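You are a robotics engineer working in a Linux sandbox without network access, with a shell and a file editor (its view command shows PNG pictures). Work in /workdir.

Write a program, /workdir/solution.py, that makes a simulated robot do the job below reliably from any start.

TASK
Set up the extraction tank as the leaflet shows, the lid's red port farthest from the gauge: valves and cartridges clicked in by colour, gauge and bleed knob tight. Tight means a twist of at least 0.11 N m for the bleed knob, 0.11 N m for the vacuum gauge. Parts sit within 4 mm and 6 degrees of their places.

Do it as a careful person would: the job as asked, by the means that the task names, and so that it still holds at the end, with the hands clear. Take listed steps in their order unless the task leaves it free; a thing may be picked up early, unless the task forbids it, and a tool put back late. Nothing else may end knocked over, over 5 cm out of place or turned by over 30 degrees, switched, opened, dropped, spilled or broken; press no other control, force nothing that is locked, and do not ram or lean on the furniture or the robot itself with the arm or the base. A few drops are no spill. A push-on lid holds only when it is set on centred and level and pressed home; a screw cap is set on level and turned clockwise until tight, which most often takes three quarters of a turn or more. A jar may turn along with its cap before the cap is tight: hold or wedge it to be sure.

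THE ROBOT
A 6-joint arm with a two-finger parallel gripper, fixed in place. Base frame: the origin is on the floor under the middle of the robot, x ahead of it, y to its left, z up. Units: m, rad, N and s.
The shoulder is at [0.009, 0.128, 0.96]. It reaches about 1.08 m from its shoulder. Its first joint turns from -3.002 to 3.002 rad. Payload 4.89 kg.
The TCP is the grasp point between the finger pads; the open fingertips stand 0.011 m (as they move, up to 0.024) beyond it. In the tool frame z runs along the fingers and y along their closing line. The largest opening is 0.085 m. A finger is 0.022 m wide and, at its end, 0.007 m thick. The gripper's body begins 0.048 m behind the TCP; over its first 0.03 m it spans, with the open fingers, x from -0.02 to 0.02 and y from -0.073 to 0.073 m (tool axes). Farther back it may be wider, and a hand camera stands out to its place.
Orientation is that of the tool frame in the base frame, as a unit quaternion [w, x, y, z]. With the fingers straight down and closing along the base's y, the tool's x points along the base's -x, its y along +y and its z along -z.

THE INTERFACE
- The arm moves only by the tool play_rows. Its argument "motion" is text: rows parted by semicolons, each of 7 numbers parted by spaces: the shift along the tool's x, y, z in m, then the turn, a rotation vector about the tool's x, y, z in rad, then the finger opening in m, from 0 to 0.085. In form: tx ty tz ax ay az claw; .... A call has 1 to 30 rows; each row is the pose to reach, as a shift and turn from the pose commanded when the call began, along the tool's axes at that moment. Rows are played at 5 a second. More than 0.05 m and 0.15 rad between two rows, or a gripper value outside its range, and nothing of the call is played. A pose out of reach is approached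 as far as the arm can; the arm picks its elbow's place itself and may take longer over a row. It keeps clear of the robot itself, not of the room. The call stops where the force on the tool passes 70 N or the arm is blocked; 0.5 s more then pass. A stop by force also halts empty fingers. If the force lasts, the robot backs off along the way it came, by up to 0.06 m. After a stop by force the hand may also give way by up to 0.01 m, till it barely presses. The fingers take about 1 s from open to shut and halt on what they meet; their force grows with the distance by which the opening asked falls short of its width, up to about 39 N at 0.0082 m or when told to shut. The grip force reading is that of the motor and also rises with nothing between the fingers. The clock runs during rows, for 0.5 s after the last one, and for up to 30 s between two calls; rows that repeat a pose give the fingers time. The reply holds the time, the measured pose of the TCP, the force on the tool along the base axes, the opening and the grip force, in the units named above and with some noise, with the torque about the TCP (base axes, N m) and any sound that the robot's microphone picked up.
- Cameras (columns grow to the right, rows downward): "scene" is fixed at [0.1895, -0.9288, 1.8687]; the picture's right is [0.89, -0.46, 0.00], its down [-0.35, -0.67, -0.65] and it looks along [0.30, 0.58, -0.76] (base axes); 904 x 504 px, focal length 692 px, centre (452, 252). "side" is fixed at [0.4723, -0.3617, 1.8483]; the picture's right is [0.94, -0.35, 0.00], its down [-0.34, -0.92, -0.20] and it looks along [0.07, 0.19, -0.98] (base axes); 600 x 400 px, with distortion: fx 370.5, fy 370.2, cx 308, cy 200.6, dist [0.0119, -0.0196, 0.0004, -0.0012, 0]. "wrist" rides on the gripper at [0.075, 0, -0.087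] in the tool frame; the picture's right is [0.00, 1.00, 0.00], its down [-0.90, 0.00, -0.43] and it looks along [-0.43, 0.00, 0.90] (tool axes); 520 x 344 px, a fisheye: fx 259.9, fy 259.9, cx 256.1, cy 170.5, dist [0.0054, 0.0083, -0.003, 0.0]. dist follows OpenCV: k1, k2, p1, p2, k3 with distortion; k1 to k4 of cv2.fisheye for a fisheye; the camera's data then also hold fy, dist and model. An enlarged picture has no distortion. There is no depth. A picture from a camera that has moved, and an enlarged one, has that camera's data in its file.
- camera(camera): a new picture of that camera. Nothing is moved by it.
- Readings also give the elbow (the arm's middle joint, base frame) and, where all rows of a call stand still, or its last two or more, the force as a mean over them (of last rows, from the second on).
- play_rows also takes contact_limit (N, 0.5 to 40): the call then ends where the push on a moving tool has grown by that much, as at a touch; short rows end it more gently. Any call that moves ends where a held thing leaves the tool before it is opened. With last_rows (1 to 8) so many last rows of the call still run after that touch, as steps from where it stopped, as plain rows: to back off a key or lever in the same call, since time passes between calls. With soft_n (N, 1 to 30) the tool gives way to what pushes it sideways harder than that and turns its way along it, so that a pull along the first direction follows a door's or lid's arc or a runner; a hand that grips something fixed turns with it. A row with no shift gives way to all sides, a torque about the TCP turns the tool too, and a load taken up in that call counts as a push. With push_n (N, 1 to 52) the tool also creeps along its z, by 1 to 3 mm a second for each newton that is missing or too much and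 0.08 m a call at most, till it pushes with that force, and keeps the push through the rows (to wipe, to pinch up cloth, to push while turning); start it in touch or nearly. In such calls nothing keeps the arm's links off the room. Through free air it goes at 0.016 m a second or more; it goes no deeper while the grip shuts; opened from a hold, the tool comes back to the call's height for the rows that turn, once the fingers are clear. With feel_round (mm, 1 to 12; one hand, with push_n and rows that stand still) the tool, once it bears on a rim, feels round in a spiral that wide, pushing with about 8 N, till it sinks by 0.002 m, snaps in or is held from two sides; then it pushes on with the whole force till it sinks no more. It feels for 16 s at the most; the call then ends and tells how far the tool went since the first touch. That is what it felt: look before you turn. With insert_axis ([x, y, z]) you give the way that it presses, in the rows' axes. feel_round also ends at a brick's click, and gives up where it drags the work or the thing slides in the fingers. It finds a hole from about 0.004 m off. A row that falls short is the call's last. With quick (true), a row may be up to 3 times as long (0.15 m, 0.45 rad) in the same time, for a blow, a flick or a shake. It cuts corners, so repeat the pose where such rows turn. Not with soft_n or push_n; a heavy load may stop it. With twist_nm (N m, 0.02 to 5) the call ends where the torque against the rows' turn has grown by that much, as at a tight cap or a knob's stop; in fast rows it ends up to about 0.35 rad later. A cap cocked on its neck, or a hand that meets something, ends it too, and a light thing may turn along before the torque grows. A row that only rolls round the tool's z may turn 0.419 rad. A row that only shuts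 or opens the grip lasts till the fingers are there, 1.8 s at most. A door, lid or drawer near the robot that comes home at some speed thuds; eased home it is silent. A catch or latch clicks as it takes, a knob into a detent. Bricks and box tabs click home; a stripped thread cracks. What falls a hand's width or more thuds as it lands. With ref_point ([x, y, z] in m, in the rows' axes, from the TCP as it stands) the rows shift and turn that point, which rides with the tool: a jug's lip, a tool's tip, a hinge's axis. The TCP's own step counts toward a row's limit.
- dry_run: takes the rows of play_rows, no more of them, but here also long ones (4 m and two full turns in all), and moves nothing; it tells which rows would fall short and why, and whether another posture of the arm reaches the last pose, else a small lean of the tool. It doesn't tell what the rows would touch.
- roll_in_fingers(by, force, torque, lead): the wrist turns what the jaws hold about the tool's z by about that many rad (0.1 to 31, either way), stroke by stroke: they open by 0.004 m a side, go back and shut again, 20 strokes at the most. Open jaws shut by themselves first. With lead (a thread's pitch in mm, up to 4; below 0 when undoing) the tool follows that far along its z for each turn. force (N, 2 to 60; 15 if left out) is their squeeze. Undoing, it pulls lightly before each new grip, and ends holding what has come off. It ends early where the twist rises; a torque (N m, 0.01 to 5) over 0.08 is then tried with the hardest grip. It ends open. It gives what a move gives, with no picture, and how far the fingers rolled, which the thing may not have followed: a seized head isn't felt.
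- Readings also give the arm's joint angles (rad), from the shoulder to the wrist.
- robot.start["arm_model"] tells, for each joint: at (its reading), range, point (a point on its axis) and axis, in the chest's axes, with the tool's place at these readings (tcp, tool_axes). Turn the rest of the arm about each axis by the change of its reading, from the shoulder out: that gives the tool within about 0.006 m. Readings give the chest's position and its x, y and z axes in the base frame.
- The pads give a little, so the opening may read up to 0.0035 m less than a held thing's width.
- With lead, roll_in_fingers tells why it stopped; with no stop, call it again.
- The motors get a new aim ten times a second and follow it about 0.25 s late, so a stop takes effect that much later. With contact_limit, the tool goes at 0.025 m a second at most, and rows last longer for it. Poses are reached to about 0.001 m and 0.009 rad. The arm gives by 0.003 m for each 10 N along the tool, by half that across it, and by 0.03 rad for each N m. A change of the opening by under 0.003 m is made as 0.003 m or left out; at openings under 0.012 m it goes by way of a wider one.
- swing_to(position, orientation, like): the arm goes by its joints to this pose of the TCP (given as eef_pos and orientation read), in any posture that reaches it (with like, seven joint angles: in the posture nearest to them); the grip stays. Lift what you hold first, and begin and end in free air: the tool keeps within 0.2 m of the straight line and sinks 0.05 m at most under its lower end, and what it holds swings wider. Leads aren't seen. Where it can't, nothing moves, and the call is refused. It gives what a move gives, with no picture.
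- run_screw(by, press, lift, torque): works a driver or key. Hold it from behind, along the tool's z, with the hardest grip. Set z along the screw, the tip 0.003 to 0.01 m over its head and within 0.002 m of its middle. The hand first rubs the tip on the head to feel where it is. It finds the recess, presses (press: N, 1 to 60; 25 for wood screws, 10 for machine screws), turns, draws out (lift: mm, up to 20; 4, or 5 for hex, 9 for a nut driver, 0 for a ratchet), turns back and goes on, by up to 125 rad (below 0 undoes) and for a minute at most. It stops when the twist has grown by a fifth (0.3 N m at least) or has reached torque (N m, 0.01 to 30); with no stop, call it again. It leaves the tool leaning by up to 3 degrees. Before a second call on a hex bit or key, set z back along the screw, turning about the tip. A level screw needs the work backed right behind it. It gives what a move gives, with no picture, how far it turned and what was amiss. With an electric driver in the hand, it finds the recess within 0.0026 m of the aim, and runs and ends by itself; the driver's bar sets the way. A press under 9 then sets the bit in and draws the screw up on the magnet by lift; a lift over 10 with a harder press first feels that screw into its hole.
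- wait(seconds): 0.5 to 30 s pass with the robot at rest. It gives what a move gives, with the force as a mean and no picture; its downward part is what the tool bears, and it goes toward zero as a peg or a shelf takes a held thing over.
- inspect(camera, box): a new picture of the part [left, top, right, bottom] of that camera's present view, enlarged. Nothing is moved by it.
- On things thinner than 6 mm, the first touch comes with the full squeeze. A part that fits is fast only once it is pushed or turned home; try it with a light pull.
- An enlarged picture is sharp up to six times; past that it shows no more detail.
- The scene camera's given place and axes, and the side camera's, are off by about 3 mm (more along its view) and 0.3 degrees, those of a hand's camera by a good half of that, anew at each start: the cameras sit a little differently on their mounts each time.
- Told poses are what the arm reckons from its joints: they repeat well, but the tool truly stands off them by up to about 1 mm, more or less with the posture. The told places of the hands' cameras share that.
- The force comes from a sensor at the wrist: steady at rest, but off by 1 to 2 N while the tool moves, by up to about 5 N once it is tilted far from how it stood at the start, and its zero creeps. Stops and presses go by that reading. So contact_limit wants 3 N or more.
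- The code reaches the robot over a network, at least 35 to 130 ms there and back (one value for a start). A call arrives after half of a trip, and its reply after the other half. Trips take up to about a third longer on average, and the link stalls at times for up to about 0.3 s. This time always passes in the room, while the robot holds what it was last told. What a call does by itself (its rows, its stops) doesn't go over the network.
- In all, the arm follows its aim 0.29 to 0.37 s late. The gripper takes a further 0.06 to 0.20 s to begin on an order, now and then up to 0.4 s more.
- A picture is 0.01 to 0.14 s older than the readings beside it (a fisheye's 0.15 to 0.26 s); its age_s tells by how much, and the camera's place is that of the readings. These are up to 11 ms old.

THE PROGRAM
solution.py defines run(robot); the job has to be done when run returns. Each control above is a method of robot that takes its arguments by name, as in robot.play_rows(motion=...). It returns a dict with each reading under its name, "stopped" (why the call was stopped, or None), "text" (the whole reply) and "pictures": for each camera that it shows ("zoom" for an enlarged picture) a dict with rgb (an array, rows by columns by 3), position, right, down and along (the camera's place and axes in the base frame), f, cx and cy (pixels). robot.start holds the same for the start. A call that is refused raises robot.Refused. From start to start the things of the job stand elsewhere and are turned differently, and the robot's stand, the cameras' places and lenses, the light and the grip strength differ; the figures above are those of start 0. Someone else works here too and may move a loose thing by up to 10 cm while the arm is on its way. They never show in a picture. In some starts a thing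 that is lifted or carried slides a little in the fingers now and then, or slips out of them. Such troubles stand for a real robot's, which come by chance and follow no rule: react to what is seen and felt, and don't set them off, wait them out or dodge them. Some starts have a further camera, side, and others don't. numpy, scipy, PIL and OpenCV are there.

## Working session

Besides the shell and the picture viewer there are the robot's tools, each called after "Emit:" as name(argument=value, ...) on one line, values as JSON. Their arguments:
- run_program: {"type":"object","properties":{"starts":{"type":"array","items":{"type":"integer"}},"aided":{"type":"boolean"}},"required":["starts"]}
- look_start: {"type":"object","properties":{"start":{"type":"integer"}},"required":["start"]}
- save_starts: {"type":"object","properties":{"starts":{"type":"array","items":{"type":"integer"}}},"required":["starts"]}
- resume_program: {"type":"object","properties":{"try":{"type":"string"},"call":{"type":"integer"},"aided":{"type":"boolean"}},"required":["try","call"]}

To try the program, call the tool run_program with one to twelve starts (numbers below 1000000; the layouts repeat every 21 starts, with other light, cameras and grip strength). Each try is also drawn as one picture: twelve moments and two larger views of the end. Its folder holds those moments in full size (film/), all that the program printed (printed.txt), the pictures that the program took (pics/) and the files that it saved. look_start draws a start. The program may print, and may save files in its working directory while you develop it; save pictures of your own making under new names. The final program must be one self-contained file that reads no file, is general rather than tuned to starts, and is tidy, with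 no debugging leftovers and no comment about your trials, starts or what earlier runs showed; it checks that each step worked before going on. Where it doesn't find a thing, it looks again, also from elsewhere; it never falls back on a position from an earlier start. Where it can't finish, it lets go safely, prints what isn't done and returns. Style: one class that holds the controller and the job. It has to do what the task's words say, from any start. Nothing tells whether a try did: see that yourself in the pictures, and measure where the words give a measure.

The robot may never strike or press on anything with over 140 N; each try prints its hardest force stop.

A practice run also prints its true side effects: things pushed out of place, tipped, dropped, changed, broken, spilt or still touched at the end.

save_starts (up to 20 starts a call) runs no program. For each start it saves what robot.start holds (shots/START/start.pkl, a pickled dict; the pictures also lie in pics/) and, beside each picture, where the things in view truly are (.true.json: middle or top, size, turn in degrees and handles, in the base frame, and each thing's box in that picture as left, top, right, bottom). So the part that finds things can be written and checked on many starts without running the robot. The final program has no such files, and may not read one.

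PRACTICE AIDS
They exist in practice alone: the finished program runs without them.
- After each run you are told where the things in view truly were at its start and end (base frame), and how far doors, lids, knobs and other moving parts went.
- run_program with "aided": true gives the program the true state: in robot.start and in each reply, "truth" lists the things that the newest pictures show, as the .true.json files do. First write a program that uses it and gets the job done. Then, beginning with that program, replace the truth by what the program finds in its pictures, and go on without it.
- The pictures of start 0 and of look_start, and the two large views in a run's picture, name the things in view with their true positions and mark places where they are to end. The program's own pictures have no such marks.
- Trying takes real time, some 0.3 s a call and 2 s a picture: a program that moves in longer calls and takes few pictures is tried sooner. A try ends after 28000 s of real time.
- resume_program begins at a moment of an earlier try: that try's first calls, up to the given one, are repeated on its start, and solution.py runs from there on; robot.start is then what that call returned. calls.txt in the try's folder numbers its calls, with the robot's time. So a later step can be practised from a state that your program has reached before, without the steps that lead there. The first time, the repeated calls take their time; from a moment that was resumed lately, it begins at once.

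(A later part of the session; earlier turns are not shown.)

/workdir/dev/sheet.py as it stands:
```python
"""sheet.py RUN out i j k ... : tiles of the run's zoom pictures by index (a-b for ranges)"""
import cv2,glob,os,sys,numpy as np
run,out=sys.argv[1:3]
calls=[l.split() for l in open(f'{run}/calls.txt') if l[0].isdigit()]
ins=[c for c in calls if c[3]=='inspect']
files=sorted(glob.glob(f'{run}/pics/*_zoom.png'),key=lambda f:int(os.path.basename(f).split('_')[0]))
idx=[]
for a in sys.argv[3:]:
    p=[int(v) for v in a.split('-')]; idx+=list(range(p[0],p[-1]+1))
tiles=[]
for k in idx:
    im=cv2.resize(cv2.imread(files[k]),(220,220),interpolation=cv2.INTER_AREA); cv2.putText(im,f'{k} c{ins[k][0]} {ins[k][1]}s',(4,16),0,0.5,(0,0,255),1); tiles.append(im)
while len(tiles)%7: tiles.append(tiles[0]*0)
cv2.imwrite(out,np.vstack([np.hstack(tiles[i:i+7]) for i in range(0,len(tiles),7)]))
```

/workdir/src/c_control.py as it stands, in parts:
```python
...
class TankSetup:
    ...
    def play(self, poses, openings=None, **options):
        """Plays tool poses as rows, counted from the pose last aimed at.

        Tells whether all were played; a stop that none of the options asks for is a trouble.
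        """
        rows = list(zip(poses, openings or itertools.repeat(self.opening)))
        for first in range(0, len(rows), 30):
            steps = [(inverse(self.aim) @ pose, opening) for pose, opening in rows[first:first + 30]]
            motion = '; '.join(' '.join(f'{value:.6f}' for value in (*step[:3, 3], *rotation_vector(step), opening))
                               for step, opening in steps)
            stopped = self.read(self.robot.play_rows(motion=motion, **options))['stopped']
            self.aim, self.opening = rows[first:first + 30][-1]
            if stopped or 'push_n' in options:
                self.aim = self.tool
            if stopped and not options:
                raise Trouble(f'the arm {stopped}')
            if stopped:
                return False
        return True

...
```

View /workdir/dev/va.png

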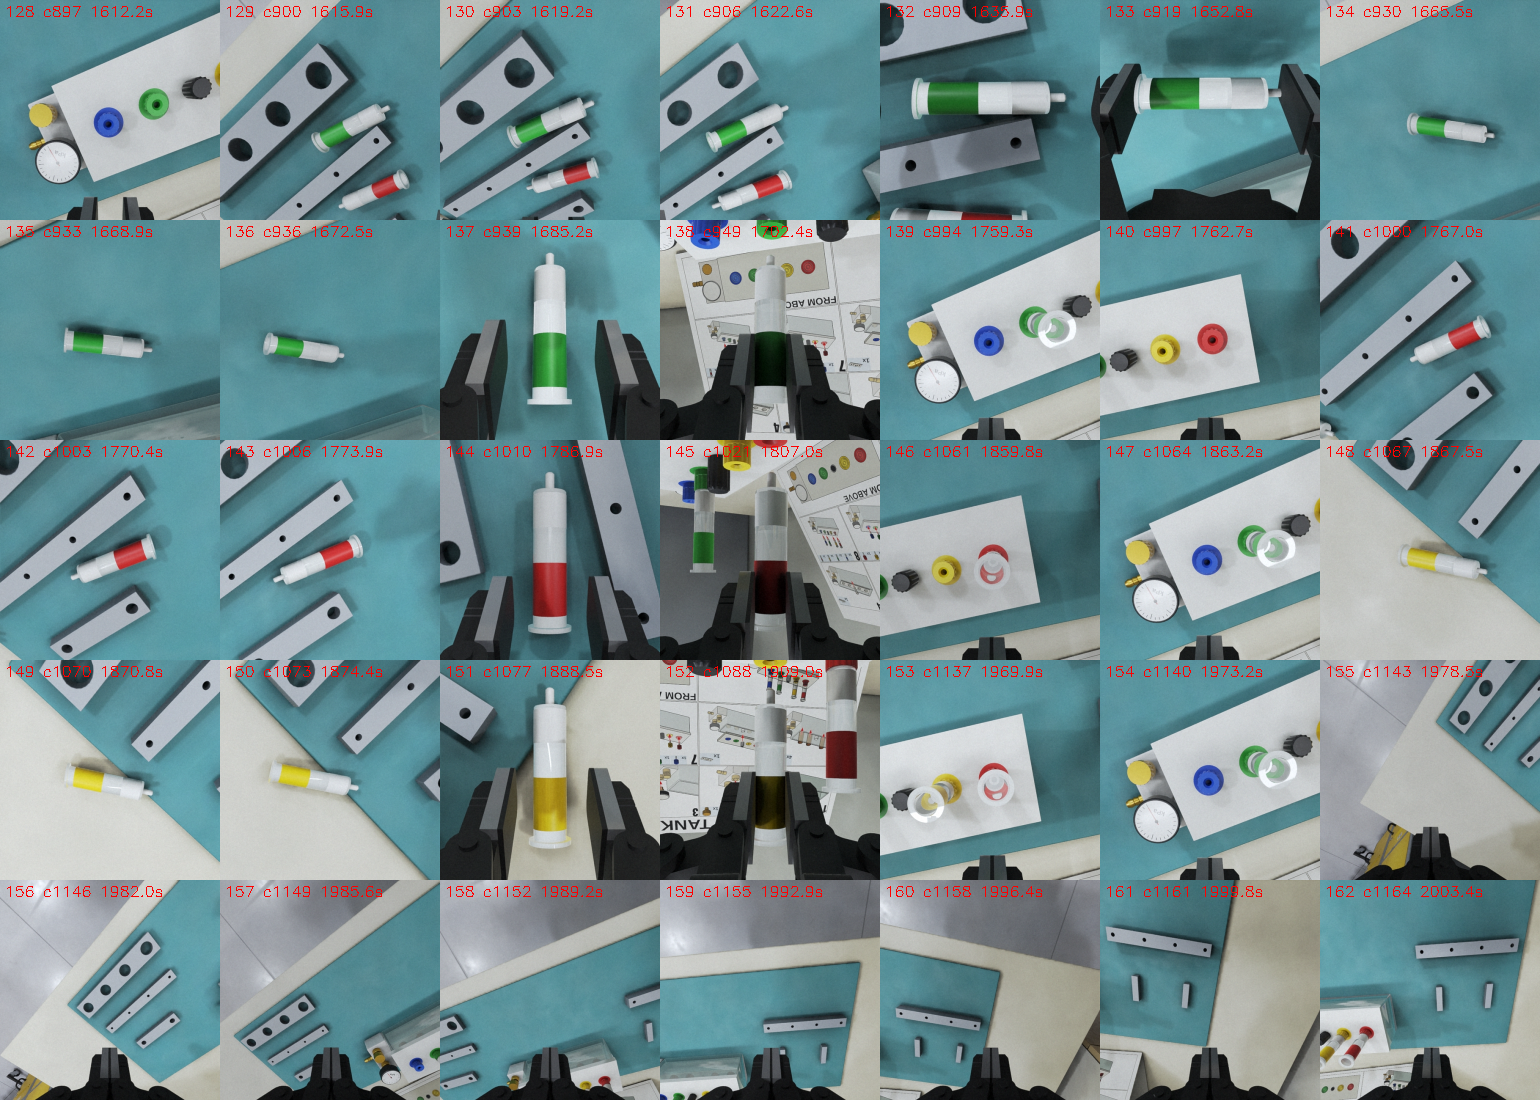

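```bash
cd /workdir; python3 dev/sheet.py runs/034_start101 dev/va.png 108-128; awk '$2>1500 && $2<1616' runs/034_start101/calls.txt | tr '\n' ';' | sed 's/play_rows/P/g; s/ s / /g'
```

```text
828 1500.5 P;829 1501.6 wait;830 1502.7 P;831 1503.8 wait;832 1504.9 wait;833 1506.0 P;834 1507.0 wait;835 1508.1 P;836 1509.2 wait;837 1510.3 wait;838 1511.4 P;839 1512.5 wait;840 1513.6 wait;841 1514.7 P;842 1515.8 wait;843 1516.8 P;844 1517.9 wait;845 1519.0 P;846 1520.3 P;847 1521.8 P;848 1524.7 P;849 1526.2 P;850 1527.0 P;851 1527.9 P;852 1528.8 P;853 1529.7 P;854 1532.4 P;855 1533.7 P;856 1535.8 P;857 1537.5 P;858 1539.1 P;859 1540.8 P;860 1542.5 P;861 1546.5 P;862 1547.5 wait;863 1547.6 inspect;864 1549.8 P;865 1550.9 wait;866 1551.0 inspect;867 1554.2 P;868 1555.2 wait;869 1555.4 inspect;870 1557.7 P;871 1558.8 wait;872 1558.9 inspect;873 1561.3 P;874 1562.5 wait;875 1562.6 inspect;876 1577.2 P;877 1578.3 wait;878 1578.4 inspect;879 1579.4 P;880 1580.2 P;881 1581.2 P;882 1582.0 P;883 1584.5 P;884 1586.8 P;885 1589.3 P;886 1592.1 P;887 1593.1 P;888 1595.6 P;889 1600.3 P;890 1601.8 P;891 1605.1 P;892 1607.6 P;893 1608.7 wait;894 1608.8 inspect;895 1611.0 P;896 1612.1 wait;897 1612.2 inspect;898 1614.7 P;899 1615.8 wait;900 1615.9 inspect;
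```

View /workdir/dev/va.png

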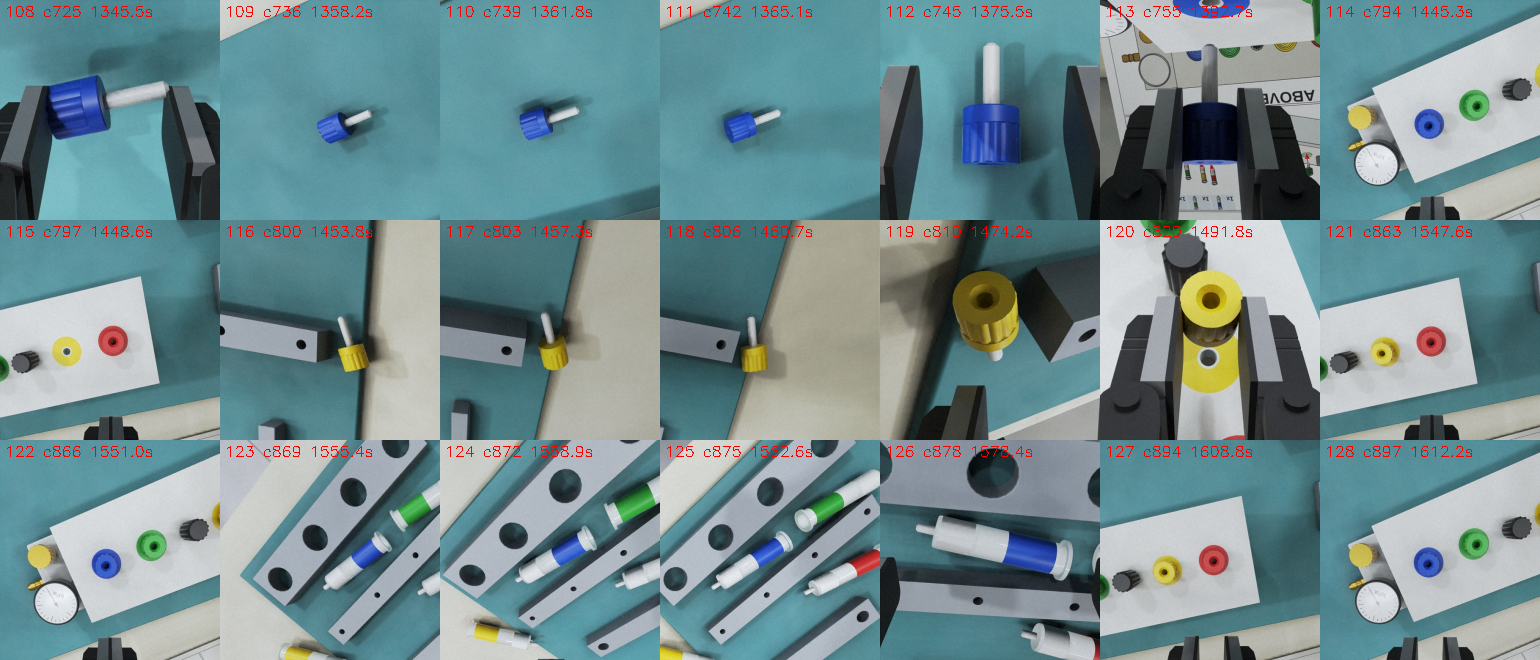

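```bash
cd /workdir; python3 dev/sheet.py runs/034_start102 dev/va.png 77-86 97-100 150-163 226-232; python3 dev/sheet.py runs/034_start98 dev/vb.png 66-72 85-91 103-109 130-143 151-157 169-172 212-217 230-233; python3 dev/sheet.py runs/034_start100 dev/vc.png 106-116 128-137
```

```text
(no output)
```

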